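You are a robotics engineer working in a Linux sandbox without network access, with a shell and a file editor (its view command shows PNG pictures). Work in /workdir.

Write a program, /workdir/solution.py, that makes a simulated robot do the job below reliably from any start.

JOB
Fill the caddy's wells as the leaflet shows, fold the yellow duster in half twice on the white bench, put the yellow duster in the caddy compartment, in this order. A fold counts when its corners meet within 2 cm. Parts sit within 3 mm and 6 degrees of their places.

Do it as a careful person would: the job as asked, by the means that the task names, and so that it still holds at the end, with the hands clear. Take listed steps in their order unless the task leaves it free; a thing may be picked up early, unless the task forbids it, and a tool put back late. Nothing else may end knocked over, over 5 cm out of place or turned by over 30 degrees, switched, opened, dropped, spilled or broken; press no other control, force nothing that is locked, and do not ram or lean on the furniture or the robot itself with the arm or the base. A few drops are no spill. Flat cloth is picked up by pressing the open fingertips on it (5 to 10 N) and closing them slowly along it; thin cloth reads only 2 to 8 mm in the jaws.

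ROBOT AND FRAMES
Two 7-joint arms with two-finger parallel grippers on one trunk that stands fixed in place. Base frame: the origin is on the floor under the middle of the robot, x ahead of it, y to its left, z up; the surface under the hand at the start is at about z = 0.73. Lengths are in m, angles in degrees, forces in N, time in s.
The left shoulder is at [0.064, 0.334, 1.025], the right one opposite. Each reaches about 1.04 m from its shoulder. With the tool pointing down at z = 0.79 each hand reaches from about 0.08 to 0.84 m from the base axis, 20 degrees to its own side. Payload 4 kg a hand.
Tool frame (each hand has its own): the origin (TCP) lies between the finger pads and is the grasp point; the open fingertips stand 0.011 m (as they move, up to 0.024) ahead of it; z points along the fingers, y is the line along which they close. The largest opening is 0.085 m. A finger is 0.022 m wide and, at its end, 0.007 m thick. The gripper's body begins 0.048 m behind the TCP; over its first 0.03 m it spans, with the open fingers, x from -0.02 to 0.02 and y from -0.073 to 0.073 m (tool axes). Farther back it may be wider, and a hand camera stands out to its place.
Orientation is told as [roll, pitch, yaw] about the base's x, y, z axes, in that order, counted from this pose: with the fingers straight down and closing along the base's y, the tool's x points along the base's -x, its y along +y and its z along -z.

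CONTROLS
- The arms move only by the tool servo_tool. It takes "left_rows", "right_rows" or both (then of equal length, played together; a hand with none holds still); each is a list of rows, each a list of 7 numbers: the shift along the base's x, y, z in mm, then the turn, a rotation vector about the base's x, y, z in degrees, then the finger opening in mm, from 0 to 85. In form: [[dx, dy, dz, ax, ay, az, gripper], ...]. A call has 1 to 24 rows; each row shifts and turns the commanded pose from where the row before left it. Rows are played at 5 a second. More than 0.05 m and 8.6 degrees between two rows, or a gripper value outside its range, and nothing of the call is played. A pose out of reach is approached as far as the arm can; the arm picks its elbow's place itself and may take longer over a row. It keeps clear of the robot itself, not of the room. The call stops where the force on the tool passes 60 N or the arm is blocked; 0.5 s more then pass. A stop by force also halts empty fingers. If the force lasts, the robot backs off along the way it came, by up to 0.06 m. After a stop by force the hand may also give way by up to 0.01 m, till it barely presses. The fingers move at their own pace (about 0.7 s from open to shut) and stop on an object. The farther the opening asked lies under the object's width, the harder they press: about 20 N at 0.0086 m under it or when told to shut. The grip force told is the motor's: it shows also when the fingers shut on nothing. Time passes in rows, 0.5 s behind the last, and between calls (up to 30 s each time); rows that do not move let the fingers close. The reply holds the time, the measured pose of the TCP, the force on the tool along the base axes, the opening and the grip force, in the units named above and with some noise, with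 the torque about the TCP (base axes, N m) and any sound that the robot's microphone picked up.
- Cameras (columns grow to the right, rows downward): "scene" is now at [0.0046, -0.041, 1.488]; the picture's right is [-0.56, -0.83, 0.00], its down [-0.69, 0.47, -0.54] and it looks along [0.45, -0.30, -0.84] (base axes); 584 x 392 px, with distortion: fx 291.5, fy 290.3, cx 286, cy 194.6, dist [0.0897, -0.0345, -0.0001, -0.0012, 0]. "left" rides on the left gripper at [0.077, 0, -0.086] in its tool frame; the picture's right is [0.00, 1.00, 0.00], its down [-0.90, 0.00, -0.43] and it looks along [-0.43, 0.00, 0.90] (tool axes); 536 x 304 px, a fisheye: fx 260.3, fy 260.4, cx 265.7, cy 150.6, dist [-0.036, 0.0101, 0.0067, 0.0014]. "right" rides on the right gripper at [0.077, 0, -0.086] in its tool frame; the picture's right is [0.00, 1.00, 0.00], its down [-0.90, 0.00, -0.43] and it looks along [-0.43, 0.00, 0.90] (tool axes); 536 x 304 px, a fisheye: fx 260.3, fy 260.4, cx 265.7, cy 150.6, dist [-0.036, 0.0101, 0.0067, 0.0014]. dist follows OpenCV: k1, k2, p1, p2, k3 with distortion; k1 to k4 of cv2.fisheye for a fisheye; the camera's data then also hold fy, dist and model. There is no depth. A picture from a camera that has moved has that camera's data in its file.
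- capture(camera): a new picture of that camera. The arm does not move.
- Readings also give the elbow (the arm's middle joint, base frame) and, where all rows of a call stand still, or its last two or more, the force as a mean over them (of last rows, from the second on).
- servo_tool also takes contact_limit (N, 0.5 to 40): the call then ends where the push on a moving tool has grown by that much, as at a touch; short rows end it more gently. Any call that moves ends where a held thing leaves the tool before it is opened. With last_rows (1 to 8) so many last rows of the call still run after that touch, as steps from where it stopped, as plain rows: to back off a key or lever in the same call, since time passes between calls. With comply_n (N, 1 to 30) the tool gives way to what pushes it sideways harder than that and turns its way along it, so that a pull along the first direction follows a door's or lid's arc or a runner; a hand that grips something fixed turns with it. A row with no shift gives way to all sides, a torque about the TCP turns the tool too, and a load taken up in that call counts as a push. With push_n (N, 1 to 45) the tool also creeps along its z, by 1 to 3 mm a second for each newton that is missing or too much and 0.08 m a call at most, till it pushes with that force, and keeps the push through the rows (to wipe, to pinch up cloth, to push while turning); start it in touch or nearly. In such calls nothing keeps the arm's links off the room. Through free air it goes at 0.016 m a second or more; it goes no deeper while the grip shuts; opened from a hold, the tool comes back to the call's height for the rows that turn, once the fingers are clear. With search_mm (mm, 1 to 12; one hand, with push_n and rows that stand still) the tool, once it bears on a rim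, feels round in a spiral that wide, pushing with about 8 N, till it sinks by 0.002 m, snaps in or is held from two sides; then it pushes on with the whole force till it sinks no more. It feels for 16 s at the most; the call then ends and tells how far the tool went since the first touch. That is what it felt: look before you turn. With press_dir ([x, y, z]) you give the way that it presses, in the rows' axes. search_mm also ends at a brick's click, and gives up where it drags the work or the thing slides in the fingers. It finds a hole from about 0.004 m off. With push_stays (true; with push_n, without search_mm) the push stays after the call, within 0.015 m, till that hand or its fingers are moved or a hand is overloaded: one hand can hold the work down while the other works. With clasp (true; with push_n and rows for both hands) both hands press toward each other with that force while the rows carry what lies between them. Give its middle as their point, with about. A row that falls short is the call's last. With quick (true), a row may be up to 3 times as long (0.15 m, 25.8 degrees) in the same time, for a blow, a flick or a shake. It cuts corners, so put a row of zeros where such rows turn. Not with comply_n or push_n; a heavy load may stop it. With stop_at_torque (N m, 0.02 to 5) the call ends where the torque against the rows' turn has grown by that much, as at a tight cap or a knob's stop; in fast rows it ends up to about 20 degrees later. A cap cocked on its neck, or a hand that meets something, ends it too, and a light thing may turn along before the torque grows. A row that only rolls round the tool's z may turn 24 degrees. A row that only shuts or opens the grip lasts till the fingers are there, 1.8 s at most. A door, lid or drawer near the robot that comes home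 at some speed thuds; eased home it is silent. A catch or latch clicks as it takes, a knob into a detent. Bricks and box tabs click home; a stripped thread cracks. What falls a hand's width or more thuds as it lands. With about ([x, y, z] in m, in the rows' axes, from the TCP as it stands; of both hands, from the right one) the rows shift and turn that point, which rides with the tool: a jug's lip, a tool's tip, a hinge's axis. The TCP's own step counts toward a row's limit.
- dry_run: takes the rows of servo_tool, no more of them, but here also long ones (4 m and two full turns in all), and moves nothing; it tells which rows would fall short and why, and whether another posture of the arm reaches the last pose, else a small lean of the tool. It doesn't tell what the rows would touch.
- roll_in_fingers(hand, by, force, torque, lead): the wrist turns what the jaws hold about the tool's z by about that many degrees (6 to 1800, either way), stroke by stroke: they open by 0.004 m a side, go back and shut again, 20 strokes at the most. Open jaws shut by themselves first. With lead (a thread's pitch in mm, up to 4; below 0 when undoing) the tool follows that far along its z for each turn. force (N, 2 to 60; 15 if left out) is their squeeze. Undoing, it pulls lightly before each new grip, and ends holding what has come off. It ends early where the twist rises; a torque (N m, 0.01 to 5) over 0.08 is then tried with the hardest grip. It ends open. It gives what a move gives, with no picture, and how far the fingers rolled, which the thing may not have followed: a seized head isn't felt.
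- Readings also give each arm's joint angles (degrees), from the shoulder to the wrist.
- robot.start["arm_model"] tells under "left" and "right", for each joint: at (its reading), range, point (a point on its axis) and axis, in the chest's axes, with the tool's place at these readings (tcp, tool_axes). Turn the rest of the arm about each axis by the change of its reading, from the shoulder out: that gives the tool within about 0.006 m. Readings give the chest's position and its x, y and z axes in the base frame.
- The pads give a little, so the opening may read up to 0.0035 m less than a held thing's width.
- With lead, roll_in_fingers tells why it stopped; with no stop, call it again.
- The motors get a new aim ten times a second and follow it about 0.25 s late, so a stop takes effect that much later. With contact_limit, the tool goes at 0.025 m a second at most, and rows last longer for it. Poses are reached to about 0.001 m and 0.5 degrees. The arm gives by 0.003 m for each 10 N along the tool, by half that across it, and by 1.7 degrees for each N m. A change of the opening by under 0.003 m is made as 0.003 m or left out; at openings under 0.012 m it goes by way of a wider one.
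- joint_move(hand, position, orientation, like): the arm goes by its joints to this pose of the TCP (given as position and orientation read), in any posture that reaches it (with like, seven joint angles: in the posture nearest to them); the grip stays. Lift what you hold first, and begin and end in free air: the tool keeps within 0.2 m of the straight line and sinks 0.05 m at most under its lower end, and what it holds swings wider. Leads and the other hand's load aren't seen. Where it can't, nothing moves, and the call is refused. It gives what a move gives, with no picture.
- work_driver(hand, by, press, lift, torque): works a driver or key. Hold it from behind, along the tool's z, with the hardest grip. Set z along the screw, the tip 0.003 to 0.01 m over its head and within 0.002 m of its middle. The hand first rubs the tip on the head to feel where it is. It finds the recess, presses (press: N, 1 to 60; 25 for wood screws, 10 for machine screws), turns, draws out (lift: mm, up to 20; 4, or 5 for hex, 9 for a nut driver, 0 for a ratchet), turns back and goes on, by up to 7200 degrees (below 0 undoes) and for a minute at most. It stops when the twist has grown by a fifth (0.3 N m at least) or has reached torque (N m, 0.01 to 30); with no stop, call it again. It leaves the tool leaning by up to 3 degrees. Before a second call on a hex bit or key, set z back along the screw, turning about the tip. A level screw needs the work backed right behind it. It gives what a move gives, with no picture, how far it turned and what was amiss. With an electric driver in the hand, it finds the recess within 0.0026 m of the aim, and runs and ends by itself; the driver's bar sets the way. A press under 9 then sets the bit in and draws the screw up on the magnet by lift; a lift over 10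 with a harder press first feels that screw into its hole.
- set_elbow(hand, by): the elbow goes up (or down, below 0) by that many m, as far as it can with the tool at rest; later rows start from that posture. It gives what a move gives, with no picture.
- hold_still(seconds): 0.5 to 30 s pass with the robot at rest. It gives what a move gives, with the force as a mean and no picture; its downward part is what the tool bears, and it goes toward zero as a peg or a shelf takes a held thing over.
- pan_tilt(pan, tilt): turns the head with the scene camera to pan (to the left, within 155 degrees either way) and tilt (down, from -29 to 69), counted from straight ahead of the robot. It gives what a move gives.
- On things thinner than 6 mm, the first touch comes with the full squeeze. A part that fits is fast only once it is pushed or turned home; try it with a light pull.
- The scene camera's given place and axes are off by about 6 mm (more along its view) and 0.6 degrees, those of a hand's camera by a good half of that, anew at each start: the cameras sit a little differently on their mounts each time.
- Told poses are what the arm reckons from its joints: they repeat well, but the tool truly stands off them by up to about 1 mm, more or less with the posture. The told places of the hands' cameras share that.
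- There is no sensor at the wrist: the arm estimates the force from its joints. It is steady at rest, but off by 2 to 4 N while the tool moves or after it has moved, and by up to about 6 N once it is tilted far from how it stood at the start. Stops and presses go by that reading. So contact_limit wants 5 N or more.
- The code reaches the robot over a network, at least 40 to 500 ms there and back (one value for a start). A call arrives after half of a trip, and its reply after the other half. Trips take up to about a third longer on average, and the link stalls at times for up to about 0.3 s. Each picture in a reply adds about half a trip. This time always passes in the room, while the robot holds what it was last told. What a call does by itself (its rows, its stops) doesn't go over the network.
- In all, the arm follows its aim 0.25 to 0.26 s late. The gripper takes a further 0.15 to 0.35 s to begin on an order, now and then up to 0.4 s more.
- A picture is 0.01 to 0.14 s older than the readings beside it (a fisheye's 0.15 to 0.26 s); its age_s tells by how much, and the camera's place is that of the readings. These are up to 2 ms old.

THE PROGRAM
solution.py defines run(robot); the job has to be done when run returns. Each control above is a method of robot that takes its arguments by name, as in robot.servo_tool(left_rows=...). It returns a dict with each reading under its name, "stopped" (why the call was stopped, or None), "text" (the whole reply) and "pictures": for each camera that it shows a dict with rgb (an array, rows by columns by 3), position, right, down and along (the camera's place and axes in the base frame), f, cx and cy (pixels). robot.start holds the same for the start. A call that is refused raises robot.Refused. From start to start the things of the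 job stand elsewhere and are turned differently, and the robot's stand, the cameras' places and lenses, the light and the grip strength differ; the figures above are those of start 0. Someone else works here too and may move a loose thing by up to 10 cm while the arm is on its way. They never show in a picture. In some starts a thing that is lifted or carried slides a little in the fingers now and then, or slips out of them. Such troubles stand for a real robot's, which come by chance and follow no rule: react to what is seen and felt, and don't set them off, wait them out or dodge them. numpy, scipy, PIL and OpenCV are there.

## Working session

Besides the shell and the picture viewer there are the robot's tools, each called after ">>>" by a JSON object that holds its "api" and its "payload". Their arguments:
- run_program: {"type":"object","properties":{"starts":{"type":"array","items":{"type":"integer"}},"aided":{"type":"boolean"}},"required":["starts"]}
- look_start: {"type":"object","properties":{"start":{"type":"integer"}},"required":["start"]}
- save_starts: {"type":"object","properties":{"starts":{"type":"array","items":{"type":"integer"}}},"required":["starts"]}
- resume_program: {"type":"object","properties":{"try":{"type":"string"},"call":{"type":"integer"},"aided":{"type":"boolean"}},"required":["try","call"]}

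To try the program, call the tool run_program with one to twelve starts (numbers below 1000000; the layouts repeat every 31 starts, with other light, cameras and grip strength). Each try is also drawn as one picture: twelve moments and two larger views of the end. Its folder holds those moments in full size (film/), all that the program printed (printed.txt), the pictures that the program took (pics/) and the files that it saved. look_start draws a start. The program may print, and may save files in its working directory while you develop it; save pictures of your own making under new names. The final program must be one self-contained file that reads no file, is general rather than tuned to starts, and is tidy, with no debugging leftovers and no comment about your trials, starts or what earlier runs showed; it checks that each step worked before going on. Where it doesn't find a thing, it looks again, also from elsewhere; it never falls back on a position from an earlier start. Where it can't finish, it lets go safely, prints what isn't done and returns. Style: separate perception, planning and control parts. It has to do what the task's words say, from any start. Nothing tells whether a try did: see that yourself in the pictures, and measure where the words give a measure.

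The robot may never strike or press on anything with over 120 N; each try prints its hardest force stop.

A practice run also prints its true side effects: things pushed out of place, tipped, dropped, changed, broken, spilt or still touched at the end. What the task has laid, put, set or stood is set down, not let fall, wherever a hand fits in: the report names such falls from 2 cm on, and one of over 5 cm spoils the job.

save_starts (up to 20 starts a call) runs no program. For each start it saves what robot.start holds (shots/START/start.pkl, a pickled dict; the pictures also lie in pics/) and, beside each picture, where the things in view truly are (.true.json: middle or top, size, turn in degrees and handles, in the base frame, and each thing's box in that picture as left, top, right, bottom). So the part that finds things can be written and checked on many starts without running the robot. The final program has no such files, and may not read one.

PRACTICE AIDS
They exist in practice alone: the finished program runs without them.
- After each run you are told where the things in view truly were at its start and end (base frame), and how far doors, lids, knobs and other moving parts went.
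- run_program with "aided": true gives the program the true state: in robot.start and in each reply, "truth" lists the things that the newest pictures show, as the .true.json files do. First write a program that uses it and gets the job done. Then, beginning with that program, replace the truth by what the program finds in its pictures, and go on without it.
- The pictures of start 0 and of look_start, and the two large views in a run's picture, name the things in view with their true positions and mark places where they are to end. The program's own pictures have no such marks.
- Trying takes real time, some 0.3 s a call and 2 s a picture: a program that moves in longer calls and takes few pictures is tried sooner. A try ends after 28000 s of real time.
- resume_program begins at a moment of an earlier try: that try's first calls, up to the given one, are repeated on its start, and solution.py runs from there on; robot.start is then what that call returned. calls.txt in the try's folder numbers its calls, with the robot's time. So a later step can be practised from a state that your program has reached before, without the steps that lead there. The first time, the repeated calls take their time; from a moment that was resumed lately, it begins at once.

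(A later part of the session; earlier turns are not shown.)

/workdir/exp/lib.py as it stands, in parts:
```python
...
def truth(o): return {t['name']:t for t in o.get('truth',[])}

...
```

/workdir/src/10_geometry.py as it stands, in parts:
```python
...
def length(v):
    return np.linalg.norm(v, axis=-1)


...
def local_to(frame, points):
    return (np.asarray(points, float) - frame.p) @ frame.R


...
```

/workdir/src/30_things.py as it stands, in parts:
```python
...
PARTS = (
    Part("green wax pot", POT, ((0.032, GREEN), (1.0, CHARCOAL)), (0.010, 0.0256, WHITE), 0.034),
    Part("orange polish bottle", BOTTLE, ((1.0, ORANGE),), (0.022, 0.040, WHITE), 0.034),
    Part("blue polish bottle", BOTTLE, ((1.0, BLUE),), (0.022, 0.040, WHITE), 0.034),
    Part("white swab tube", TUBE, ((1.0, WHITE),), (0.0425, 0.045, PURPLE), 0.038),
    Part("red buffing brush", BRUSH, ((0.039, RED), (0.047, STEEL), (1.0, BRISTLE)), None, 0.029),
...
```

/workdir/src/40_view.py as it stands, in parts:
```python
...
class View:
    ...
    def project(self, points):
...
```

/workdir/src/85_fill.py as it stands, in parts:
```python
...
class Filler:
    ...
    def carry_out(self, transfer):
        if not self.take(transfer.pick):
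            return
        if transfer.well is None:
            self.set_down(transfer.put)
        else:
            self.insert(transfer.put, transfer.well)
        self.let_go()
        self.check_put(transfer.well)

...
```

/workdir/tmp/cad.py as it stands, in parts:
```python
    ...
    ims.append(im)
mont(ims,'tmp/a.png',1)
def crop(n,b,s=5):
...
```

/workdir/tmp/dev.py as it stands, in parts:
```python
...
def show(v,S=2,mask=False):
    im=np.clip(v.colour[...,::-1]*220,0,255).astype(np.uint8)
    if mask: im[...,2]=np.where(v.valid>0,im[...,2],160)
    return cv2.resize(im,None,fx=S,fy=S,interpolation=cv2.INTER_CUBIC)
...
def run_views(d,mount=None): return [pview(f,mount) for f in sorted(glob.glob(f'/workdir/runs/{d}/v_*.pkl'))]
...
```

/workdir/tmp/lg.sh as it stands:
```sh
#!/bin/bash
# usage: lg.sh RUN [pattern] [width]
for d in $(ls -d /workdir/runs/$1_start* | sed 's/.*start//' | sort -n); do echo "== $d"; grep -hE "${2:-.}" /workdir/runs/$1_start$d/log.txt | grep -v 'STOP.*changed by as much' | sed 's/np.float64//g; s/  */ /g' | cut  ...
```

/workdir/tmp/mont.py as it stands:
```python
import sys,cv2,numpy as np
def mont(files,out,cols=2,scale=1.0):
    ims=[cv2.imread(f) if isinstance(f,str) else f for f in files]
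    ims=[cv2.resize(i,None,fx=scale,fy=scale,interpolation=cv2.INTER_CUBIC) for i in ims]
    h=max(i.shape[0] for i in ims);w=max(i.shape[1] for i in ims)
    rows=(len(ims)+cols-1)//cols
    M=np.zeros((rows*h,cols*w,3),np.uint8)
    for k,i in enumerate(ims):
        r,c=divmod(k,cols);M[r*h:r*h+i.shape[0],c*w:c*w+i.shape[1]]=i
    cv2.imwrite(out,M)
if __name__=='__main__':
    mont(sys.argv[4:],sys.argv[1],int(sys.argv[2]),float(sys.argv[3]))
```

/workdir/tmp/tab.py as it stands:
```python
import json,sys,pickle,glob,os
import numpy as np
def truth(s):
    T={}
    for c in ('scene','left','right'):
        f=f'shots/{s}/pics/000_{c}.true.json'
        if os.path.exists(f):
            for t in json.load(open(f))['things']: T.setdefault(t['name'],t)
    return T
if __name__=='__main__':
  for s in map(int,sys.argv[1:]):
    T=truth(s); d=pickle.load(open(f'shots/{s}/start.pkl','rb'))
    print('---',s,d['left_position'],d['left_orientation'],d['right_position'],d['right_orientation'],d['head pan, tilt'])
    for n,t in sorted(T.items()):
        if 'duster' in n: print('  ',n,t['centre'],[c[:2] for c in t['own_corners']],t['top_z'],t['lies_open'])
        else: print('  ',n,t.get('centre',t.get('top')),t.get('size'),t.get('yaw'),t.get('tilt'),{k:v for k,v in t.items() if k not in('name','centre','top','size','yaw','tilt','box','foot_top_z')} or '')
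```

>>> {"api": "run_program", "payload": {"starts": [0,3,6,14,16,27,2,4], "aided": true}}

```text
start 0: the program ran to its end; ended at 188 s after 138 calls; force stops 0; side effects: none; picture: runs/026_start0/film.png
truly, at the start (base frame, m): wooden caddy middle [0.359, -0.197, 0.752], turned -90.0 degrees; green wax pot middle [0.449, -0.031, 0.752], turned -7.0 degrees; orange polish bottle middle [0.666, -0.066, 0.768], turned 56.0 degrees; blue polish bottle middle [0.438, -0.352, 0.768], turned -85.0 degrees; white swab tube middle [0.556, -0.043, 0.764], turned -9.0 degrees; red buffing brush middle [0.605, -0.049, 0.766], turned -137.0 degrees; yellow duster middle [0.426, -0.558, 0.73], its own corners [[0.309, -0.417, 0.731], [0.285, -0.665, 0.731], [0.535, -0.692, 0.731], [0.559, -0.444, 0.731]], 100% lying open; white bench top [0.497, -0.377, 0.73], turned -90.0 degrees; caddy compartment top [0.333, -0.197, 0.745], turned -90.0 degrees; polishing project board middle [0.402, -0.197, 0.734], turned -90.0 degrees; polishing kit leaflet middle [0.686, -0.347, 0.863], turned -90.0 degrees; primer can middle [0.717, -0.677, 0.809], turned -105.0 degrees
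truly, at the end (base frame, m): wooden caddy middle [0.359, -0.197, 0.752], turned -90.0 degrees; green wax pot middle [0.451, -0.107, 0.769], turned -15.0 degrees; orange polish bottle middle [0.666, -0.066, 0.768], turned 56.0 degrees; blue polish bottle middle [0.438, -0.352, 0.768], turned -85.0 degrees; white swab tube middle [0.556, -0.043, 0.764], turned -9.0 degrees; red buffing brush middle [0.605, -0.049, 0.766], turned -137.0 degrees; yellow duster middle [0.426, -0.558, 0.73], its own corners [[0.309, -0.417, 0.731], [0.285, -0.665, 0.731], [0.535, -0.692, 0.731], [0.559, -0.444, 0.731]], 100% lying open; white bench top [0.497, -0.377, 0.73], turned -90.0 degrees; caddy compartment top [0.333, -0.197, 0.745], turned -90.0 degrees; polishing project board middle [0.402, -0.197, 0.734], turned -90.0 degrees
truly, parts that move: door lever turns from 0 (shut) to 40 (open) degrees: -0 at the start, -0 to -0 on the way, -0 at the end
green wax pot: it is not where it was put
green wax pot: it is not where it was seen
green wax pot: it is not where it was seen

start 3: the program ran to its end; ended at 278 s after 162 calls; force stops 0; side effects: none; picture: runs/026_start3/film.png
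truly, at the start (base frame, m): wooden caddy middle [0.499, 0.15, 0.752], turned -45.0 degrees; green wax pot middle [0.642, 0.446, 0.752], turned -157.0 degrees; orange polish bottle middle [0.726, 0.141, 0.768], turned 148.0 degrees; blue polish bottle middle [0.539, 0.412, 0.768], turned 24.0 degrees; white swab tube middle [0.697, 0.222, 0.773], turned -72.0 degrees; red buffing brush middle [0.6, 0.298, 0.775], turned -128.0 degrees; yellow duster middle [0.758, -0.025, 0.73], its own corners [[0.575, -0.023, 0.731], [0.749, -0.202, 0.731], [0.932, -0.029, 0.731], [0.758, 0.151, 0.731]], 100% lying open; white bench top [0.724, 0.12, 0.73], turned -45.0 degrees; caddy compartment top [0.481, 0.132, 0.745], turned -45.0 degrees; polishing project board middle [0.53, 0.18, 0.734], turned -45.0 degrees; light switch rocker middle [0.802, 0.448, 1.193], turned to 7.0 degrees (shut -7.0, open 7.0); polishing kit leaflet middle [0.836, 0.275, 0.863], turned -45.0 degrees; door lever middle [0.573, 0.731, 1.021], turned to -0.0 degrees (shut 0.0, open 40.0)
truly, at the end (base frame, m): wooden caddy middle [0.497, 0.152, 0.752], turned -44.0 degrees; green wax pot middle [0.498, 0.281, 0.769], turned 176.0 degrees; orange polish bottle middle [0.534, 0.245, 0.785], turned 48.0 degrees; blue polish bottle middle [0.568, 0.211, 0.785], turned -26.0 degrees; white swab tube middle [0.6, 0.181, 0.781], turned -83.0 degrees; red buffing brush middle [0.63, 0.151, 0.783], turned -139.0 degrees; yellow duster middle [0.758, -0.025, 0.73], its own corners [[0.575, -0.023, 0.731], [0.749, -0.202, 0.731], [0.932, -0.029, 0.731], [0.758, 0.151, 0.731]], 100% lying open; white bench top [0.724, 0.12, 0.73], turned -45.0 degrees; caddy compartment top [0.479, 0.134, 0.745], turned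 -44.0 degrees; polishing project board middle [0.53, 0.181, 0.734], turned -45.0 degrees; polishing kit leaflet middle [0.836, 0.275, 0.863], turned -45.0 degrees
truly, parts that move: light switch rocker turns from -7 (shut) to 7 (open) degrees: 7 at the start, 7 to 7 on the way, 7 at the end; door lever turns from 0 (shut) to 40 (open) degrees: -0 at the start, -0 to -0 on the way, -0 at the end

start 6: the program ran to its end; ended at 285 s after 217 calls; force stops 0; side effects: none; picture: runs/026_start6/film.png
truly, at the start (base frame, m): wooden caddy middle [0.395, 0.069, 0.752], turned -139.0 degrees; green wax pot middle [0.518, 0.237, 0.761], turned -45.0 degrees; orange polish bottle middle [0.68, 0.077, 0.744], turned 38.0 degrees; blue polish bottle middle [0.637, 0.041, 0.768], turned -30.0 degrees; white swab tube middle [0.513, 0.354, 0.764], turned 151.0 degrees; red buffing brush middle [0.574, 0.421, 0.766], turned 15.0 degrees; yellow duster middle [0.696, -0.146, 0.73], its own corners [[0.514, -0.165, 0.731], [0.707, -0.323, 0.731], [0.869, -0.13, 0.731], [0.676, 0.027, 0.731]], 100% lying open; white bench top [0.653, 0.049, 0.73], turned -45.0 degrees; caddy compartment top [0.378, 0.089, 0.745], turned -139.0 degrees; polishing project board middle [0.459, 0.11, 0.734], turned -45.0 degrees; polishing kit leaflet middle [0.766, 0.204, 0.863], turned -45.0 degrees; door lever middle [0.503, 0.66, 1.021], turned to -0.0 degrees (shut 0.0, open 40.0)
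truly, at the end (base frame, m): wooden caddy middle [0.395, 0.069, 0.752], turned -139.0 degrees; green wax pot middle [0.523, 0.058, 0.769], turned -66.0 degrees; orange polish bottle middle [0.483, 0.024, 0.785], turned -155.0 degrees; blue polish bottle middle [0.447, -0.007, 0.785], turned -49.0 degrees; white swab tube middle [0.414, -0.036, 0.781], turned 99.0 degrees; red buffing brush middle [0.382, -0.064, 0.783], turned 15.0 degrees; yellow duster middle [0.696, -0.146, 0.73], its own corners [[0.514, -0.165, 0.731], [0.707, -0.323, 0.731], [0.869, -0.13, 0.731], [0.676, 0.027, 0.731]], 100% lying open; white bench top [0.653, 0.049, 0.73], turned -45.0 degrees; caddy compartment top [0.378, 0.089, 0.745], turned -139.0 degrees; polishing project board middle [0.459, 0.11, 0.734], turned -45.0 degrees
truly, parts that move: door lever turns from 0 (shut) to 40 (open) degrees: -0 at the start, -0 to -0 on the way, -0 at the end

start 14: the program ran to its end; ended at 288 s after 191 calls; force stops 0; side effects: none; picture: runs/026_start14/film.png
truly, at the start (base frame, m): wooden caddy middle [0.464, -0.027, 0.752], turned -45.0 degrees; green wax pot middle [0.597, 0.112, 0.761], turned -34.0 degrees; orange polish bottle middle [0.683, -0.034, 0.768], turned 83.0 degrees; blue polish bottle middle [0.527, 0.183, 0.777], turned 82.0 degrees; white swab tube middle [0.579, 0.247, 0.764], turned -76.0 degrees; red buffing brush middle [0.423, 0.187, 0.766], turned -2.0 degrees; yellow duster middle [0.735, -0.222, 0.73], its own corners [[0.552, -0.226, 0.731], [0.731, -0.399, 0.731], [0.908, -0.22, 0.731], [0.729, -0.048, 0.731]], 100% lying open; white bench top [0.689, -0.057, 0.73], turned -45.0 degrees; caddy compartment top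 [0.445, -0.045, 0.745], turned -45.0 degrees; polishing project board middle [0.494, 0.004, 0.734], turned -45.0 degrees; door lever middle [0.538, 0.554, 1.021], turned to -0.0 degrees (shut 0.0, open 40.0)
truly, at the end (base frame, m): wooden caddy middle [0.465, -0.027, 0.752], turned -45.0 degrees; green wax pot middle [0.466, 0.101, 0.769], turned -44.0 degrees; orange polish bottle middle [0.503, 0.065, 0.785], turned -57.0 degrees; blue polish bottle middle [0.538, 0.031, 0.785], turned 63.0 degrees; white swab tube middle [0.569, -0.001, 0.781], turned 104.0 degrees; red buffing brush middle [0.598, -0.029, 0.783], turned -13.0 degrees; yellow duster middle [0.735, -0.222, 0.73], its own corners [[0.552, -0.226, 0.731], [0.731, -0.399, 0.731], [0.908, -0.22, 0.731], [0.729, -0.048, 0.731]], 100% lying open; white bench top [0.689, -0.057, 0.73], turned -45.0 degrees; caddy compartment top [0.447, -0.045, 0.745], turned -45.0 degrees; polishing project board middle [0.494, 0.004, 0.734], turned -45.0 degrees
truly, parts that move: door lever turns from 0 (shut) to 40 (open) degrees: -0 at the start, -0 to -0 on the way, -0 at the end
red buffing brush: it is not where it was put

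start 16: the program ran to its end; ended at 476 s after 290 calls; force stops 0; side effects: none; picture: runs/026_start16/film.png
truly, at the start (base frame, m): wooden caddy middle [0.482, 0.051, 0.752], turned -49.0 degrees; green wax pot middle [0.592, 0.264, 0.761], turned -133.0 degrees; orange polish bottle middle [0.727, 0.129, 0.777], turned 131.0 degrees; blue polish bottle middle [0.514, 0.272, 0.777], turned 147.0 degrees; white swab tube middle [0.588, 0.335, 0.743], turned -45.0 degrees; red buffing brush middle [0.613, 0.168, 0.775], turned 152.0 degrees; yellow duster middle [0.756, -0.168, 0.73], its own corners [[0.573, -0.18, 0.731], [0.76, -0.346, 0.731], [0.929, -0.159, 0.731], [0.743, 0.006, 0.731]], 100% lying open; white bench top [0.724, 0.049, 0.73], turned -45.0 degrees; caddy compartment top [0.463, 0.034, 0.745], turned -49.0 degrees; polishing project board middle [0.53, 0.11, 0.734], turned -45.0 degrees
truly, at the end (base frame, m): wooden caddy middle [0.48, 0.05, 0.752], turned -48.0 degrees; green wax pot middle [0.489, 0.179, 0.769], turned -144.0 degrees; orange polish bottle middle [0.524, 0.14, 0.785], turned -19.0 degrees; blue polish bottle middle [0.555, 0.104, 0.785], turned 114.0 degrees; white swab tube middle [0.585, 0.071, 0.781], turned 5.0 degrees; red buffing brush middle [0.612, 0.039, 0.783], turned 143.0 degrees; yellow duster middle [0.756, -0.168, 0.73], its own corners [[0.573, -0.18, 0.731], [0.76, -0.346, 0.731], [0.929, -0.159, 0.731], [0.743, 0.006, 0.731]], 100% lying open; white bench top [0.724, 0.049, 0.73], turned -45.0 degrees; caddy compartment top [0.46, 0.033, 0.745], turned -48.0 degrees; polishing project board middle [0.53, 0.11, 0.734], turned -45.0 degrees; polishing kit leaflet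 middle [0.836, 0.204, 0.863], turned -45.0 degrees
truly, parts that move: door lever turns from 0 (shut) to 40 (open) degrees: -0 at the start, -0 to -0 on the way, -0 at the end; light switch rocker turns from -7 (shut) to 7 (open) degrees: 7 at the start, 7 to 7 on the way, 7 at the end
blue polish bottle: it would not go into its well
white swab tube: the caddy was not found

start 27: the program ran to its end; ended at 215 s after 151 calls; force stops 0; side effects: none; picture: runs/026_start27/film.png
truly, at the start (base frame, m): wooden caddy middle [0.359, -0.147, 0.752], turned -90.0 degrees; green wax pot middle [0.537, 0.001, 0.756], turned 56.0 degrees; orange polish bottle middle [0.516, -0.116, 0.777], turned -138.0 degrees; blue polish bottle middle [0.641, -0.031, 0.768], turned 103.0 degrees; white swab tube middle [0.532, -0.234, 0.773], turned -52.0 degrees; red buffing brush middle [0.546, -0.335, 0.767], turned 66.0 degrees; yellow duster middle [0.419, -0.453, 0.73], its own corners [[0.291, -0.323, 0.731], [0.287, -0.572, 0.731], [0.539, -0.579, 0.731], [0.543, -0.329, 0.73]], 100% lying open; white bench top [0.497, -0.327, 0.73], turned -90.0 degrees; caddy compartment top [0.333, -0.147, 0.745], turned -90.0 degrees; light switch rocker middle [0.784, -0.15, 1.193], turned to 7.0 degrees (shut -7.0, open 7.0); polishing project board middle [0.402, -0.147, 0.734], turned -90.0 degrees; polishing kit leaflet middle [0.686, -0.297, 0.863], turned -90.0 degrees; door lever middle [0.822, 0.212, 1.021], turned to -0.0 degrees (shut 0.0, open 40.0)
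truly, at the end (base frame, m): wooden caddy middle [0.359, -0.147, 0.752], turned -90.0 degrees; green wax pot middle [0.45, -0.057, 0.769], turned 48.0 degrees; orange polish bottle middle [0.45, -0.109, 0.785], turned 122.0 degrees; blue polish bottle middle [0.452, -0.157, 0.785], turned -56.0 degrees; white swab tube middle [0.451, -0.202, 0.781], turned -52.0 degrees; red buffing brush middle [0.451, -0.243, 0.783], turned 76.0 degrees; yellow duster middle [0.419, -0.453, 0.73], its own corners [[0.291, -0.323, 0.731], [0.287, -0.572, 0.731], [0.539, -0.579, 0.731], [0.543, -0.329, 0.731]], 100% lying open; white bench top [0.497, -0.327, 0.73], turned -90.0 degrees; caddy compartment top [0.333, -0.147, 0.745], turned -90.0 degrees; polishing project board middle [0.402, -0.147, 0.734], turned -90.0 degrees; polishing kit leaflet middle [0.686, -0.297, 0.863], turned -90.0 degrees
truly, parts that move: light switch rocker turns from -7 (shut) to 7 (open) degrees: 7 at the start, 7 to 7 on the way, 7 at the end; door lever turns from 0 (shut) to 40 (open) degrees: -0 at the start, -0 to -0 on the way, -0 at the end

start 2: the program ran to its end; ended at 264 s after 212 calls; force stops 0; side effects: none; picture: runs/026_start2/film.png
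truly, at the start (base frame, m): wooden caddy middle [0.429, 0.079, 0.752], turned -45.0 degrees; green wax pot middle [0.595, 0.13, 0.761], turned 44.0 degrees; orange polish bottle middle [0.691, 0.091, 0.769], turned 111.0 degrees; blue polish bottle middle [0.387, 0.252, 0.768], turned -53.0 degrees; white swab tube middle [0.528, 0.381, 0.764], turned 61.0 degrees; red buffing brush middle [0.641, 0.055, 0.766], turned 117.0 degrees; yellow duster middle [0.687, -0.095, 0.73], its own corners [[0.504, -0.093, 0.731], [0.678, -0.273, 0.731], [0.861, -0.099, 0.731], [0.688, 0.08, 0.73]], 100% lying open; white bench top [0.653, 0.049, 0.73], turned -45.0 degrees; caddy compartment top [0.41, 0.061, 0.745], turned -45.0 degrees; polishing project board middle [0.459, 0.11, 0.734], turned -45.0 degrees; polishing kit leaflet middle [0.766, 0.204, 0.863], turned -45.0 degrees; door lever middle [0.503, 0.66, 1.021], turned to -0.0 degrees (shut 0.0, open 40.0)
truly, at the end (base frame, m): wooden caddy middle [0.429, 0.079, 0.752], turned -45.0 degrees; green wax pot middle [0.431, 0.208, 0.769], turned 5.0 degrees; orange polish bottle middle [0.467, 0.171, 0.785], turned 142.0 degrees; blue polish bottle middle [0.501, 0.137, 0.785], turned -51.0 degrees; white swab tube middle [0.532, 0.106, 0.781], turned 89.0 degrees; red buffing brush middle [0.561, 0.076, 0.783], turned 117.0 degrees; yellow duster middle [0.687, -0.095, 0.73], its own corners [[0.504, -0.093, 0.731], [0.678, -0.273, 0.731], [0.861, -0.099, 0.731], [0.688, 0.08, 0.731]], 100% lying open; white bench top [0.653, 0.049, 0.73], turned -45.0 degrees; caddy compartment top [0.41, 0.061, 0.745], turned -45.0 degrees; polishing project board middle [0.459, 0.11, 0.734], turned -45.0 degrees; polishing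 kit leaflet middle [0.766, 0.204, 0.863], turned -45.0 degrees
truly, parts that move: door lever turns from 0 (shut) to 40 (open) degrees: -0 at the start, -0 to -0 on the way, -0 at the end
green wax pot: the left hand did not get there: stopped in row 8 (left hand): the held thing left the tool; the commanded pose is now the measured one
green wax pot: it can't be set down as it lies in the fingers

start 4: the program ran to its end; ended at 254 s after 194 calls; force stops 0; side effects: none; picture: runs/026_start4/film.png
truly, at the start (base frame, m): wooden caddy middle [0.402, 0.099, 0.752], turned -47.0 degrees; green wax pot middle [0.474, 0.287, 0.761], turned 168.0 degrees; orange polish bottle middle [0.576, 0.362, 0.768], turned 54.0 degrees; blue polish bottle middle [0.533, -0.033, 0.768], turned -109.0 degrees; white swab tube middle [0.602, 0.152, 0.773], turned 136.0 degrees; red buffing brush middle [0.519, 0.195, 0.775], turned -70.0 degrees; yellow duster middle [0.732, -0.155, 0.73], its own corners [[0.554, -0.114, 0.731], [0.685, -0.326, 0.731], [0.901, -0.195, 0.731], [0.769, 0.017, 0.731]], 100% lying open; white bench top [0.653, 0.049, 0.73], turned -45.0 degrees; caddy compartment top [0.383, 0.081, 0.745], turned -47.0 degrees; light switch rocker middle [0.731, 0.377, 1.193], turned to 7.0 degrees (shut -7.0, open 7.0); polishing project board middle [0.434, 0.128, 0.734], turned -47.0 degrees; door lever middle [0.503, 0.66, 1.021], turned to -0.0 degrees (shut 0.0, open 40.0); polishing kit leaflet middle [0.766, 0.204, 0.863], turned -45.0 degrees
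truly, at the end (base frame, m): wooden caddy middle [0.402, 0.099, 0.752], turned -47.0 degrees; green wax pot middle [0.408, 0.227, 0.769], turned 157.0 degrees; orange polish bottle middle [0.443, 0.189, 0.785], turned -125.0 degrees; blue polish bottle middle [0.476, 0.154, 0.785], turned -130.0 degrees; white swab tube middle [0.506, 0.122, 0.781], turned 145.0 degrees; red buffing brush middle [0.534, 0.091, 0.783], turned -140.0 degrees; yellow duster middle [0.732, -0.155, 0.73], its own corners [[0.554, -0.114, 0.731], [0.685, -0.326, 0.731], [0.901, -0.195, 0.731], [0.769, 0.017, 0.731]], 100% lying open; white bench top [0.653, 0.049, 0.73], turned -45.0 degrees; caddy compartment top [0.383, 0.081, 0.745], turned -47.0 degrees; polishing project board middle [0.434, 0.128, 0.734], turned -47.0 degrees; polishing kit leaflet middle [0.766, 0.204, 0.863], turned -45.0 degrees
truly, parts that move: light switch rocker turns from -7 (shut) to 7 (open) degrees: 7 at the start, 7 to 7 on the way, 7 at the end; door lever turns from 0 (shut) to 40 (open) degrees: -0 at the start, -0 to -0 on the way, -0 at the end
green wax pot: it is not where it was seen
green wax pot: it is not where it was put
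```

```bash
cd /workdir; tmp/lg.sh 026 'SURVEY|SETBACK|DOWN|FELT|OFF|EXC|STOP|SOUND|DRY|SHORT' 170 | awk '/^==/{s=$2} s==0||s==3||s==16||/SETBACK|FELT|==|EXC|SOUND|SHORT/'
```

```text
== 0
 50.6 SURVEY ['g', 'o', 'b', 'w', 'r'] [1.0, 0.8, 1.2, 0.6, 1.5] [ 3.1376 0.3338 -1.8429 -0.7223 2.2748 -0.5207]
 71.1 OFF [-1.9679 -1.6992 0. ]
 74.1 DOWN [ -1.8723 -1.5179 -17.8422] [0.9 0.1 1.5]
 74.1 STOP 57 servo_tool stopped in row 2 (right hand): it sank and bears again, or is held from two sides; the commanded pose is now t
 79.8 FELT [ 0.939 -0.0013 -0.0366] [ 0.2 -0.1 1.8] stopped in row 2 (right hand): it sank and bears again, or is held from two sides; the commanded pose is now the measu
 85.9 SETBACK it is not where it was put
 100.3 SETBACK it is not where it was seen
 114.6 SETBACK it is not where it was seen
 188.0 SETBACK not found: green wax pot
 188.0 EXC ().get('run2') or _run)(_Spy(robot)) | ~~~~~~~~~~~~~~~~~~~~~~~~~~~~~~~^^^^^^^^^^^^^ | File "solution.py", line 1735, in run2 | for p in order: F.fill(p) | ~~~~
== 2
 60.2 SETBACK the left hand did not get there: stopped in row 8 (left hand): the held thing left the tool; the commanded pose is now the measured one
 106.1 SETBACK it can't be set down as it lies in the fingers
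== 3
 62.0 SURVEY ['g', 'o', 'b', 'w', 'r'] [0.7, 0.7, 0.7, 1.2, 1.6] [ 1.3621 2.0366 -0.7078 -2.522 0.3684 -0.6375]
 90.5 OFF [0.9237 2.4304 0. ]
 94.3 DOWN [ 1.1 2.2044 -15.6952] [-1. 0.2 1.7]
 94.3 STOP 59 servo_tool stopped in row 2 (left hand): it sank and bears again, or is held from two sides; the commanded pose is now th
 110.6 FELT [-0.4249 -1.4247 -4.5437] [-1. -0.1 -0.1] stopped in row 2 (left hand): it sank and bears again, or is held from two sides; the commanded pose is now the meas
 116.0 OFF [2.5137 0.6642 0. ]
 119.8 DOWN [ 2.598 0.52 -14.7204] [-3. -0.7 1.7]
 119.8 STOP 66 servo_tool stopped in row 2 (left hand): it sank and bears again, or is held from two sides; the commanded pose is now th
 132.6 FELT [-2.4317 0.182 0.6958] [-0.1 0.6 0.7] stopped in row 2 (left hand): it sank and bears again, or is held from two sides; the commanded pose is now the measured
 162.2 OFF [1.2331 2.289 0. ]
 165.6 DOWN [ 1.4279 2.0899 -18.4411] [-0.9 1.6 2.3]
 165.6 STOP 90 servo_tool stopped in row 2 (left hand): it sank and bears again, or is held from two sides; the commanded pose is now th
 172.6 FELT [-0.8484 0.1487 -0.4407] [ 0.3 -0.6 -0.3] stopped in row 2 (left hand): it sank and bears again, or is held from two sides; the commanded pose is now the meas
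 200.1 OFF [-1.3207 2.2396 0. ]
 204.9 DOWN [-0.4933 1.034 -0.2345] [0. 0.1 0.9]
 228.3 OFF [ 0.7224 -2.4976 0. ]
 231.9 DOWN [ 1.0048 -2.8486 -17.9387] [1.3 0. 1.7]
 231.9 STOP 134 servo_tool stopped in row 2 (left hand): it sank and bears again, or is held from two sides; the commanded pose is now th
 240.5 FELT [-1.0811 -0.4812 -0.01 ] [1.2 0.3 2.4] stopped in row 2 (left hand): it sank and bears again, or is held from two sides; the commanded pose is now the measure
 265.7 OFF [-2.5012 0.71 0. ]
 270.6 DOWN [-1.8458 0.3275 -0.2323] [ 0.6 -0.6 2.5]
== 4
 51.8 SETBACK it is not where it was seen
 91.4 FELT [-3.2332 -0.9366 -2.9206] [ 0.3 -0.5 0.3] stopped in row 2 (left hand): it sank and bears again, or is held from two sides; the commanded pose is now the measu
 97.5 SETBACK it is not where it was put
 217.1 FELT [-0.8117 -0.1692 -0.0034] [ 0.7 -0.8 -0.7] stopped in row 2 (left hand): it sank and bears again, or is held from two sides; the commanded pose is now the mea
 247.7 FELT [-0.2007 0.2356 0.2236] [ 1.1 -0.4 0.5] stopped in row 2 (left hand): it sank and bears again, or is held from two sides; the commanded pose is now the measur
== 6
== 14
 205.7 FELT [-1.5439 -2.4821 0.2096] [ 2.7 -1.3 8. ] None ['the left tool went since the first touch: [-0.0001, 0.003, -0.0001]']
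 212.2 SETBACK it is not where it was put
 288.1 SETBACK not found: red buffing brush
 288.1 EXC et('run2') or _run)(_Spy(robot)) | ~~~~~~~~~~~~~~~~~~~~~~~~~~~~~~~^^^^^^^^^^^^^ | File "solution.py", line 1735, in run2 | for p in order: F.fill(p) | ~~~~~~^^
== 16
 44.8 SURVEY ['g', 'o', 'b', 'w', 'r'] [1.2, 1.0, 1.6, 2.1, 2.0] [ 0.2362 -1.9715 -7.9203 -2.1218 3.1073 0.2698]
 71.3 DOWN [0.2027 0.1944 0.2839] [1.1 0.2 0. ]
 103.7 DOWN [ 0.0947 -0.2285 -0.4319] [-0.9 -0.5 1.1]
 133.3 DOWN [ 0.7226 -0.4364 -5.2461] [-0.6 -1.7 2.1]
 150.6 FELT [ 0.8182 -0.8225 -5.244 ] [-7.8 -2. 8.4] None ['the left tool went since the first touch: [0.0009, 0.0004, 0.0]']
 160.0 DOWN [ 1.1474 -0.1842 -5.2319] [ 0.1 0.1 -1.5]
 177.3 FELT [ 1.9896 3.3834 -5.1027] [0.5 0.4 5.8] None ['the left tool went since the first touch: [-0.001, -0.0041, 0.0001]']
 189.8 DOWN [ 0.8385 0.179 -5.1282] [-0.8 -0.5 2.4]
 207.1 FELT [ 1.0162 -0.5691 -5.0235] [-7.5 -1.6 7.8] None ['the left tool went since the first touch: [0.001, 0.0004, 0.0]']
 216.8 DOWN [ 0.6763 -0.1616 -4.8795] [-0.3 0. 0.6]
 234.1 FELT [ 0.4623 0.391 -4.7615] [-2.5 -1.9 8.3] None ['the left tool went since the first touch: [0.0006, -0.0006, 0.0]']
 236.1 SETBACK it would not go into its well
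 283.5 DOWN [-0.5009 0.4469 -0.197 ] [ 0.9 -0.9 -0.3]
 388.5 SETBACK the caddy was not found
 393.6 SETBACK the caddy was not found
 438.6 DOWN [-0.1585 -0.4587 -0.0437] [-0.1 -1.1 0.9]
 468.5 DOWN [-0.2329 0.2314 -0.589 ] [ 1. -1.3 -0.1]
== 27
```

```bash
cd /workdir && tmp/lg.sh 026 'MOVE|TAKE|SIGHT|PUT|DOWN|SETBACK' 130 | sed 's/ polish bottle//; s/ wax pot//; s/ swab tube//; s/ buffing brush//' | awk '/^==/{s=$2} s==0||s==2||s==4||s==14||s==16' | python3 -c "
import sys,re
for l in sys.stdin:
    l=re.sub(r'(-?\d+\.\d)\d{3}',r'\1',l.rstrip()); l=re.sub(r'\[[^\]]*\. [^\]]*\.\]','',l) if 'MOVE' in l else l
    print(('\n' if ('MOVE' in l or '==' in l) else ' |')+l,end='')
"
```

```text
== 0
 50.6 MOVE green 0 right 0.0 0  | 60.6 TAKE green 0.72 [-0.2 -0.0 -0.1] | 71.1 SIGHT 0.71 [-0.5 -0.2 0.063 ] -0.1 0.5 0.04 | 74.1 DOWN [ -1.8 -1.5 -17.8] [0.9 0.1 1.5] | 85.9 PUT green 0.28 [-0.1 1.6 0.2] 0.0 | 85.9 SETBACK it is not where it was put
 94.5 MOVE green 0 right 0.2 -2  | 100.3 TAKE green 0.27 [-0.1 -0.3 0.0] | 100.3 SETBACK it is not where it was seen
 109.0 MOVE green 0 right 0.2 -4  | 114.6 TAKE green 0.25 [-0.048 -0.2 -0.1] | 114.6 SETBACK it is not where it was seen | 188.0 SETBACK not found: green
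== 2
 39.9 MOVE green 0 left 0.2 0  | 50.6 TAKE green 0.53 [ 0.0 0.2 -0.0] | 60.2 SETBACK the left hand did not get there: stopped in row 8 (left hand): the held thing left the tool; the commanded pose is n
 87.4 MOVE green 0 left 0.4 -17  | 93.2 TAKE green 0.36 [ 0.0 -0.3 0.2] | 103.3 SIGHT 0.55 [-6.428 -0.9 -3.8] 17.7 0.4 0.0 | 106.1 SIGHT 0.57 [-3.6 0.2 4.9] 10.9 0.3 0.0 | 106.1 SETBACK it can't be set down as it lies in the fingers | 110.1 SIGHT 0.59 [ 4.0 -0.728 -4.1] -10.5 0.7 0.0 | 114.3 SIGHT 0.54 [ 0.1 -0.3 0.0] -0.1 0.9 0.0
 130.0 MOVE green 0 left 0.0 0  | 135.6 TAKE green 0.58 [ 0.2 -0.3 0.0] | 145.7 SIGHT 0.71 [ 0.1 -0.4 2.6] -0.2 0.6 0.0 | 149.9 DOWN [ 0.575 -0.4 0.3] [-1.3 0.1 -0.2] | 156.1 PUT green 0.56 [1.2 0.3 0.2] 0.0
 156.1 MOVE orange 1 left 0.3 0  | 162.8 TAKE orange 0.64 [-0.2 0.8 0.5] | 174.3 SIGHT 0.76 [ 1.6 -0.6 -0.7] -0.4 0.8 0.03 | 178.5 DOWN [-0.6 -0.7 -0.3] [-1.1 0. 0.9] | 184.4 PUT orange 0.64 [1.0 0.5 0.0] 0.1
 184.4 MOVE blue 2 left 0.0 0  | 189.2 TAKE blue 0.81 [ 0.3 -0.3 0.2] | 201.3 SIGHT 0.8 [-0.387 -0.9 -0.0] 0.0 0.3 0.0 | 205.6 DOWN [-0.2 -0.143 -0.1] [0.1 0.7 0.5] | 211.6 PUT blue 0.63 [-0.0 -0.247 0.2] 0.1
 211.6 MOVE white 3 left 0.3 0  | 216.0 TAKE white 0.62 [ 0.4 -0.043 0.1] | 228.3 SIGHT 0.87 [-0.5 -0.2 0.0] 0.0 0.4 0.0 | 232.7 DOWN [-0.0 0.2 0.0] [-2. 0.9 0.2] | 238.6 PUT white 0.63 [ 0.7 -0.5 0.1] 0.2
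 238.6 MOVE red 4 left 0.0 0  | 243.7 TAKE red 0.58 [ 0.2 -0.0 0.2] | 254.1 SIGHT 0.87 [-0.2 -0.3 -0.1] -0.1 0.4 0.0 | 258.4 DOWN [-0.4 0.5 -0.011 ] [-0.8 1.1 0.9] | 264.4 PUT red 0.49 [-0.3 -0.3 0.1] 0.2
== 4
 42.0 MOVE green 0 left 0.0 0  | 51.8 TAKE green 0.05 [-0.7 -0.3 -0.062 ] | 51.8 SETBACK it is not where it was seen
 60.4 MOVE green 0 left 0.3 -4  | 66.2 TAKE green 0.41 [ 1.3 -0.3 -0.3] | 76.6 SIGHT 0.63 [-2.6 0.2 -1.192 ] 8.7 0.5 0.0 | 79.3 SIGHT 0.62 [ 0.0 0.128 -0.0] -0.0 0.4 0.0 | 82.6 DOWN [ 0.2 0.3 -14.9] [2.6 0.4 2.7] | 97.5 PUT green 0.25 [-0.8 1.1 -0.0] 0.0 | 97.5 SETBACK it is not where it was put
 106.3 MOVE green 0 left 0.2 2  | 112.0 TAKE green 0.34 [-0.8 1.5 -0.0] | 122.3 SIGHT 0.66 [ 4.0 1.1 -0.5] -9.3 1.6 0.0 | 125.1 SIGHT 0.66 [-0.1 -0.2 -0.1] -0.0 0.4 0.0 | 129.4 DOWN [-0.1 0.239 -0.9] [0.3 0.7 0.9] | 135.5 PUT green 0.39 [0.0 0.3 0.2] 0.0
 135.5 MOVE orange 1 left 1.2 -20  | 141.7 TAKE orange 0.64 [-0.2 1.2 0.0] | 157.8 SIGHT 0.69 [ 0.9 0.364 -0.3] 0.0 0.9 0.0 | 162.2 DOWN [-0.0 0.0 -0.0] [ 1.5 -0.5 2.6] | 168.3 PUT orange 0.79 [ 1.1 -0.7 0.3] 0.2
 168.3 MOVE blue 2 left 0.6 -12  | 174.4 TAKE blue 0.89 [0.1 0.3 0.3] | 186.2 SIGHT 0.7 [-0.7 -0.4 0.0] 0.2 0.7 0.0 | 190.6 DOWN [ 0.0 -0.3 -0.4] [ 0.5 1.3 -0.1] | 196.7 PUT blue 0.77 [ 0.8 -0.9 0.3] 0.2
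 196.7 MOVE white 3 left 0.0 0  | 200.8 TAKE white 0.77 [-1.0 1.0 -0.153 ] | 211.1 SIGHT 0.91 [-1.2 -0.9 -0.011 ] 0.0 1.3 0.0 | 214.2 DOWN [ -0.4 -0.4 -16.7] [0.9 1.2 1.5] | 223.3 PUT white 0.75 [ 0.3 -0.794 0.0] 0.3
 223.3 MOVE red 4 left 0.3 0  | 229.8 TAKE red 0.62 [-0.0 0.3 0.2] | 241.4 SIGHT 0.83 [-0.5 -1.015 0.1] 0.1 0.4 0.0 | 244.3 DOWN [ 0.4 -0.4 -16.6] [ 1.4 -0.4 1.9] | 253.8 PUT red 0.45 [ 0.8 -1.2 0.1] 0.3
== 14
 41.2 MOVE green 0 left 0.0 0  | 51.4 TAKE green 0.68 [-0.1 -0.6 -0.0] | 61.2 SIGHT 0.69 [0.2 0.1 0.1] -0.0 0.2 0.0 | 65.6 DOWN [-0.2 0.0 -0.0] [1.1 0.7 1.9] | 71.7 PUT green 0.42 [-0.2 0.0 0.3] 0.0
 71.7 MOVE orange 1 left 0.6 -6  | 77.6 TAKE orange 0.49 [-0.1 -0.579 0.2] | 91.8 SIGHT 0.75 [-1.2 -0.452 -0.298 ] 0.1 0.4 0.0 | 96.2 DOWN [-0.4 0.1 -0.4] [ 1. -0.5 2.4] | 102.3 PUT orange 0.63 [-0.1 -0.6 0.0] 0.1
 102.3 MOVE blue 2 left 0.0 0  | 108.8 TAKE blue 0.75 [ 0.693 -0.2 0.3] | 120.8 SIGHT 0.77 [-0.9 -0.0 -0.4] -0.2 0.7 0.0 | 125.0 DOWN [ 0.1 0.353 -0.3] [ 0.4 -0.6 1.6] | 131.1 PUT blue 0.8 [ 0.5 0.0 -0.0] 0.3
 131.1 MOVE white 3 left 0.8 0  | 139.6 TAKE white 0.51 [ 0.8 0.0 -0.0] | 155.6 SIGHT 0.94 [-2.1 -0.2 -0.0] 0.0 0.4 0.0 | 160.0 DOWN [-0.392 0.5 0.0] [-0.1 -0.8 1.7] | 165.9 PUT white 0.7 [ 0.3 -0.8 -0.0] 0.3
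 165.9 MOVE red 4 left 0.0 0  | 171.8 TAKE red 0.63 [0.4 0.1 0.4] | 184.3 SIGHT 0.89 [-0.8 -0.1 -0.0] -0.1 0.3 0.0 | 187.3 DOWN [ -0.086 -0.173 -16.5] [ 0.9 -0.1 2.4] | 212.2 PUT red 0.31 [ 2.1 -0.9 0.0] 0.1 | 212.2 SETBACK it is not where it was put | 288.1 SETBACK not found: red
== 16
 44.8 MOVE green 0 left 0.0 0  | 55.6 TAKE green 0.56 [ 0.2 -0.6 -0.0] | 66.3 SIGHT 0.54 [-0.1 -0.3 0.1] 0.1 1.1 0.0 | 71.3 DOWN [0.2 0.1 0.2] [1.1 0.2 0. ] | 77.7 PUT green 0.5 [-0.159 0.7 0.2] 0.0
 77.7 MOVE orange 1 left 0.6 -6  | 83.9 TAKE orange 0.51 [ 0.4 -1.0 0.1] | 98.9 SIGHT 0.77 [ 0.1 0.4 -0.2] 0.1 0.7 0.0 | 103.7 DOWN [ 0.0 -0.2 -0.4] [-0.9 -0.5 1.1] | 110.3 PUT orange 0.62 [-0.0 -0.0 0.1] 0.1
 110.3 MOVE blue 2 left 0.0 0  | 116.5 TAKE blue 0.79 [ 1.404 -0.2 0.3] | 129.1 SIGHT 0.75 [2.0 0.4 0.1] 0.0 0.7 0.0 | 133.3 DOWN [ 0.7 -0.4 -5.2] [-0.6 -1.7 2.1] | 155.6 SIGHT 0.84 [0.2 0.006 0.1] 0.0 2.5 0.0 | 160.0 DOWN [ 1.1 -0.1 -5.2] [ 0.1 0.1 -1.5] | 182.5 SIGHT 0.7 [-0.4 -0.0 0.0] -0.0 5.6 0.0 | 185.3 SIGHT 0.72 [ 0.2 0.0 -0.0] -0.1 0.3 0.0 | 189.8 DOWN [ 0.8 0.179 -5.1] [-0.8 -0.5 2.4] | 212.3 SIGHT 0.8 [-0.3 -0.0 0.1] 0.1 2.6 0.0 | 216.8 DOWN [ 0.6 -0.1 -4.8] [-0.3 0. 0.6] | 236.1 SETBACK it would not go into its well | 239.8 SIGHT 0.86 [-2.5 0.0 16.0] -0.4 3.0 0.0 | 243.6 SIGHT 0.9 [-0.0 -0.0 -0.1] 0.0 0.2 0.0
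 259.6 MOVE blue 2 left 0.0 0  | 266.1 TAKE blue 0.82 [-0.0 -0.1 0.2] | 278.6 SIGHT 0.84 [-0.6 0.5 -0.3] -0.1 1.7 0.0 | 283.5 DOWN [-0.5 0.4 -0.197 ] [ 0.9 -0.9 -0.3] | 290.1 PUT blue 0.77 [ 0.0 -0.4 0.3] 0.1
 290.1 MOVE white None left 12.4 30  | 295.9 TAKE white 0.7 [ 0.6 -0.1 0.0] | 308.2 SIGHT 0.85 [ 1.4 0.5 -0.2] 0.0 0.8 0.0 | 323.7 PUT white 0.8 [-0.7 -0.2 -3.4] 1.2
 323.7 MOVE white None left 8.6 30  | 332.6 TAKE white 0.9 [0.4 0.0 0.4] | 345.0 SIGHT 0.79 [ 3.492 -0.7 -4.4] -5.5 1.8 0.0 | 350.2 SIGHT 0.84 [-1.7 0.3 2.7] 3.5 1.8 0.0 | 353.0 SIGHT 0.86 [0.0 0.0 0.029 ] 0.0 0.1 0.0 | 368.9 PUT white 0.93 [-0.0 -0.2 -1.9] 0.3
 368.9 MOVE white None left 8.9 30  | 376.1 TAKE white 0.89 [ 0.0 0.4 -0.0] | 388.5 SETBACK the caddy was not found | 393.6 SETBACK the caddy was not found
 413.8 MOVE white 3 left 0.0 0  | 420.1 TAKE white 0.61 [ 0.9 -0.5 0.104 ] | 433.7 SIGHT 0.93 [-1.795 0.3 -0.0] -0.0 0.9 0.0 | 438.6 DOWN [-0.1 -0.4 -0.0] [-0.1 -1.1 0.9] | 445.2 PUT white 0.76 [ 0.5 -0.1 0.1] 0.2
 445.2 MOVE red 4 left 0.0 0  | 452.2 TAKE red 0.63 [ 0.7 -0.1 0.3] | 463.8 SIGHT 0.76 [ 0.5 -0.0 -0.1] -0.1 0.2 0.0 | 468.5 DOWN [-0.2 0.2 -0.589 ] [ 1. -1.3 -0.1] | 475.2 PUT red 0.39 [ 0.8 -1.5 0.1] 0.2
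```

```bash
cd /workdir && cat > tmp/t.py <<'E'
from dev import *
for s in (2,4,16):
    print('==',s)
    for v in run_views(f'026_start{s}'):
        if 'carry_to' in v.by and v.tool is not None:
            n=min((p for p in PARTS if p.name in v.truth),key=lambda p:length(np.array(v.truth[p.name]['centre'])-v.tool.p))
            t=v.truth[n.name]; print(v.tag,round(v.time),n.name[:5],(local_to(v.tool,t['centre'])*1000).round(1),{k:x for k,x in t.items() if k not in('centre','name','box','size','yaw')})
E
python3 tmp/t.py | cut -c1-200
```

```text
== 2
082_left 103 green [-1.5 -1.4 26.2] {'tilt': 12, 'foot_top_z': [0.781, 0.836]}
085_left 106 green [-1.  -1.8 26.5] {'tilt': 7, 'foot_top_z': [0.78, 0.828]}
088_left 110 green [-0.8 -1.  26.3] {'tilt': 17, 'foot_top_z': [0.761, 0.817]}
091_left 114 green [-1.4 -0.8 26.8] {'tilt': 7, 'foot_top_z': [0.76, 0.809]}
117_left 146 green [-0.5 -0.1 28. ] {'tilt': 0, 'foot_top_z': [0.785, 0.828]}
139_left 174 orang [ 1.2  0.6 10.4] {'tilt': 1, 'foot_top_z': [0.787, 0.864]}
161_left 201 blue  [ 0.6  0.2 10.6] {'tilt': 0, 'foot_top_z': [0.788, 0.864]}
182_left 228 white [ 0.1  0.7 13.4] {'tilt': 0, 'foot_top_z': [0.786, 0.855]}
204_left 254 red b [ 0.6  0.8 12.6] {'tilt': 1, 'foot_top_z': [0.786, 0.859]}
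== 4
059_left 77 green [ 4.   0.5 24.1] {'tilt': 7, 'foot_top_z': [0.787, 0.836]}
062_left 79 green [ 4.8  0.8 24.3] {'tilt': 14, 'foot_top_z': [0.783, 0.838]}
093_left 122 green [ 2.  -0.2 25.5] {'tilt': 10, 'foot_top_z': [0.782, 0.835]}
096_left 125 green [ 1.3 -0.1 26. ] {'tilt': 2, 'foot_top_z': [0.786, 0.831]}
119_left 158 orang [ 5.5 -0.1 11.3] {'tilt': 0, 'foot_top_z': [0.788, 0.864]}
141_left 186 blue  [ 1.6  0.  12. ] {'tilt': 0, 'foot_top_z': [0.787, 0.863]}
162_left 211 white [-0.8 -0.8 13.9] {'tilt': 0, 'foot_top_z': [0.786, 0.856]}
185_left 241 red b [-0.4 -0.7 12.8] {'tilt': 1, 'foot_top_z': [0.786, 0.859]}
== 16
045_left 66 green [-0.1  0.5 25.9] {'tilt': 1, 'foot_top_z': [0.787, 0.831]}
067_left 99 orang [ 1.  -0.8 10.5] {'tilt': 0, 'foot_top_z': [0.787, 0.864]}
089_left 129 blue  [-0.9 -0.3 15.6] {'tilt': 0, 'foot_top_z': [0.781, 0.858]}
096_left 156 blue  [-0.9 -1.1 15.7] {'tilt': 1, 'foot_top_z': [0.778, 0.854]}
103_left 182 blue  [-1.1 -0.8 16.1] {'tilt': 0, 'foot_top_z': [0.778, 0.855]}
106_left 185 blue  [-1.5 -0.5 15.4] {'tilt': 0, 'foot_top_z': [0.778, 0.854]}
113_left 212 blue  [-1.4 -0.3 15.2] {'tilt': 1, 'foot_top_z': [0.777, 0.854]}
120_left 240 blue  [-2.6 -0.7 28. ] {'tilt': 0, 'foot_top_z': [0.745, 0.822]}
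123_left 244 blue  [-2.9 -0.1 27.9] {'tilt': 0, 'foot_top_z': [0.761, 0.838]}
149_left 279 blue  [-0.6 -0.9 10. ] {'tilt': 0, 'foot_top_z': [0.787, 0.864]}
170_left 308 white [-1.4 -0.5 17. ] {'tilt': 91, 'foot_top_z': [0.763, 0.798]}
195_left 345 white [ 3.6 -0.1 21.5] {'tilt': 1, 'foot_top_z': [0.765, 0.834]}
198_left 350 white [ 3.8  0.3 20.9] {'tilt': 85, 'foot_top_z': [0.757, 0.797]}
201_left 353 white [ 3.5  0.1 20.8] {'tilt': 88, 'foot_top_z': [0.761, 0.796]}
226_left 388 white [ 3.1 -0.1 21.2] {'tilt': 0, 'foot_top_z': [0.767, 0.836]}
231_left 394 white [ 3.   0.4 21.1] {'tilt': 1, 'foot_top_z': [0.767, 0.836]}
259_left 434 white [-1.4 -0.6 14.2] {'tilt': 0, 'foot_top_z': [0.786, 0.855]}
282_left 464 red b [ 0.8 -0.5 12.4] {'tilt': 1, 'foot_top_z': [0.786, 0.859]}
```

```bash
cd /workdir && cat > tmp/t.py <<'E'
from dev import *
ims=[]
def crop(v,p,r=45,S=4):
    c=v.project(np.array(p)[None])[0]; im=show(v,S); x,y=((c+0.5)*S).astype(int); im=cv2.copyMakeBorder(im,400,400,400,400,0); im=im[y+400-r*S:y+400+r*S,x+400-r*S:x+400+r*S].copy(); cv2.putText(im,v.tag,(5,15),0,0.5,(0,0,255),1); return im
for s,t0,t1 in ((4,45,125),(0,60,101),(2,60,104)):
    for v in run_views(f'026_start{s}'):
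        if t0<v.time<t1 and v.tool is not None and 'green wax pot' in v.truth and any(b in v.by for b in('take','carry_to','check_put')):
            t=v.truth['green wax pot']; print(s,v.tag,v.by[2],t['centre'],t.get('tilt')); ims.append(crop(v,t['centre'],70,2))
rows=[np.hstack(ims[i:i+5]+[0*ims[0]]*(5-len(ims[i:i+5]))) for i in range(0,len(ims),5)]
cv2.imwrite('tmp/a.png',np.vstack(rows))
E
python3 tmp/t.py | cut -c1-200
```

```text
4 037_left carry_out [0.469, 0.245, 0.761] 0
4 051_left carry_out [0.469, 0.245, 0.761] 0
4 059_left insert [0.408, 0.229, 0.811] 7
4 062_left insert [0.409, 0.229, 0.81] 14
4 071_left carry_out [0.409, 0.226, 0.775] 12
4 085_left carry_out [0.409, 0.226, 0.775] 12
4 093_left insert [0.408, 0.228, 0.809] 10
0 046_right carry_out [0.449, -0.031, 0.752] 0
0 054_right insert [0.451, -0.107, 0.809] 0
0 063_right carry_out [0.451, -0.107, 0.769] 0
0 077_right carry_out [0.451, -0.107, 0.769] 0
2 074_left carry_out [0.427, 0.212, 0.779] 24
2 082_left insert [0.433, 0.204, 0.809] 12
```

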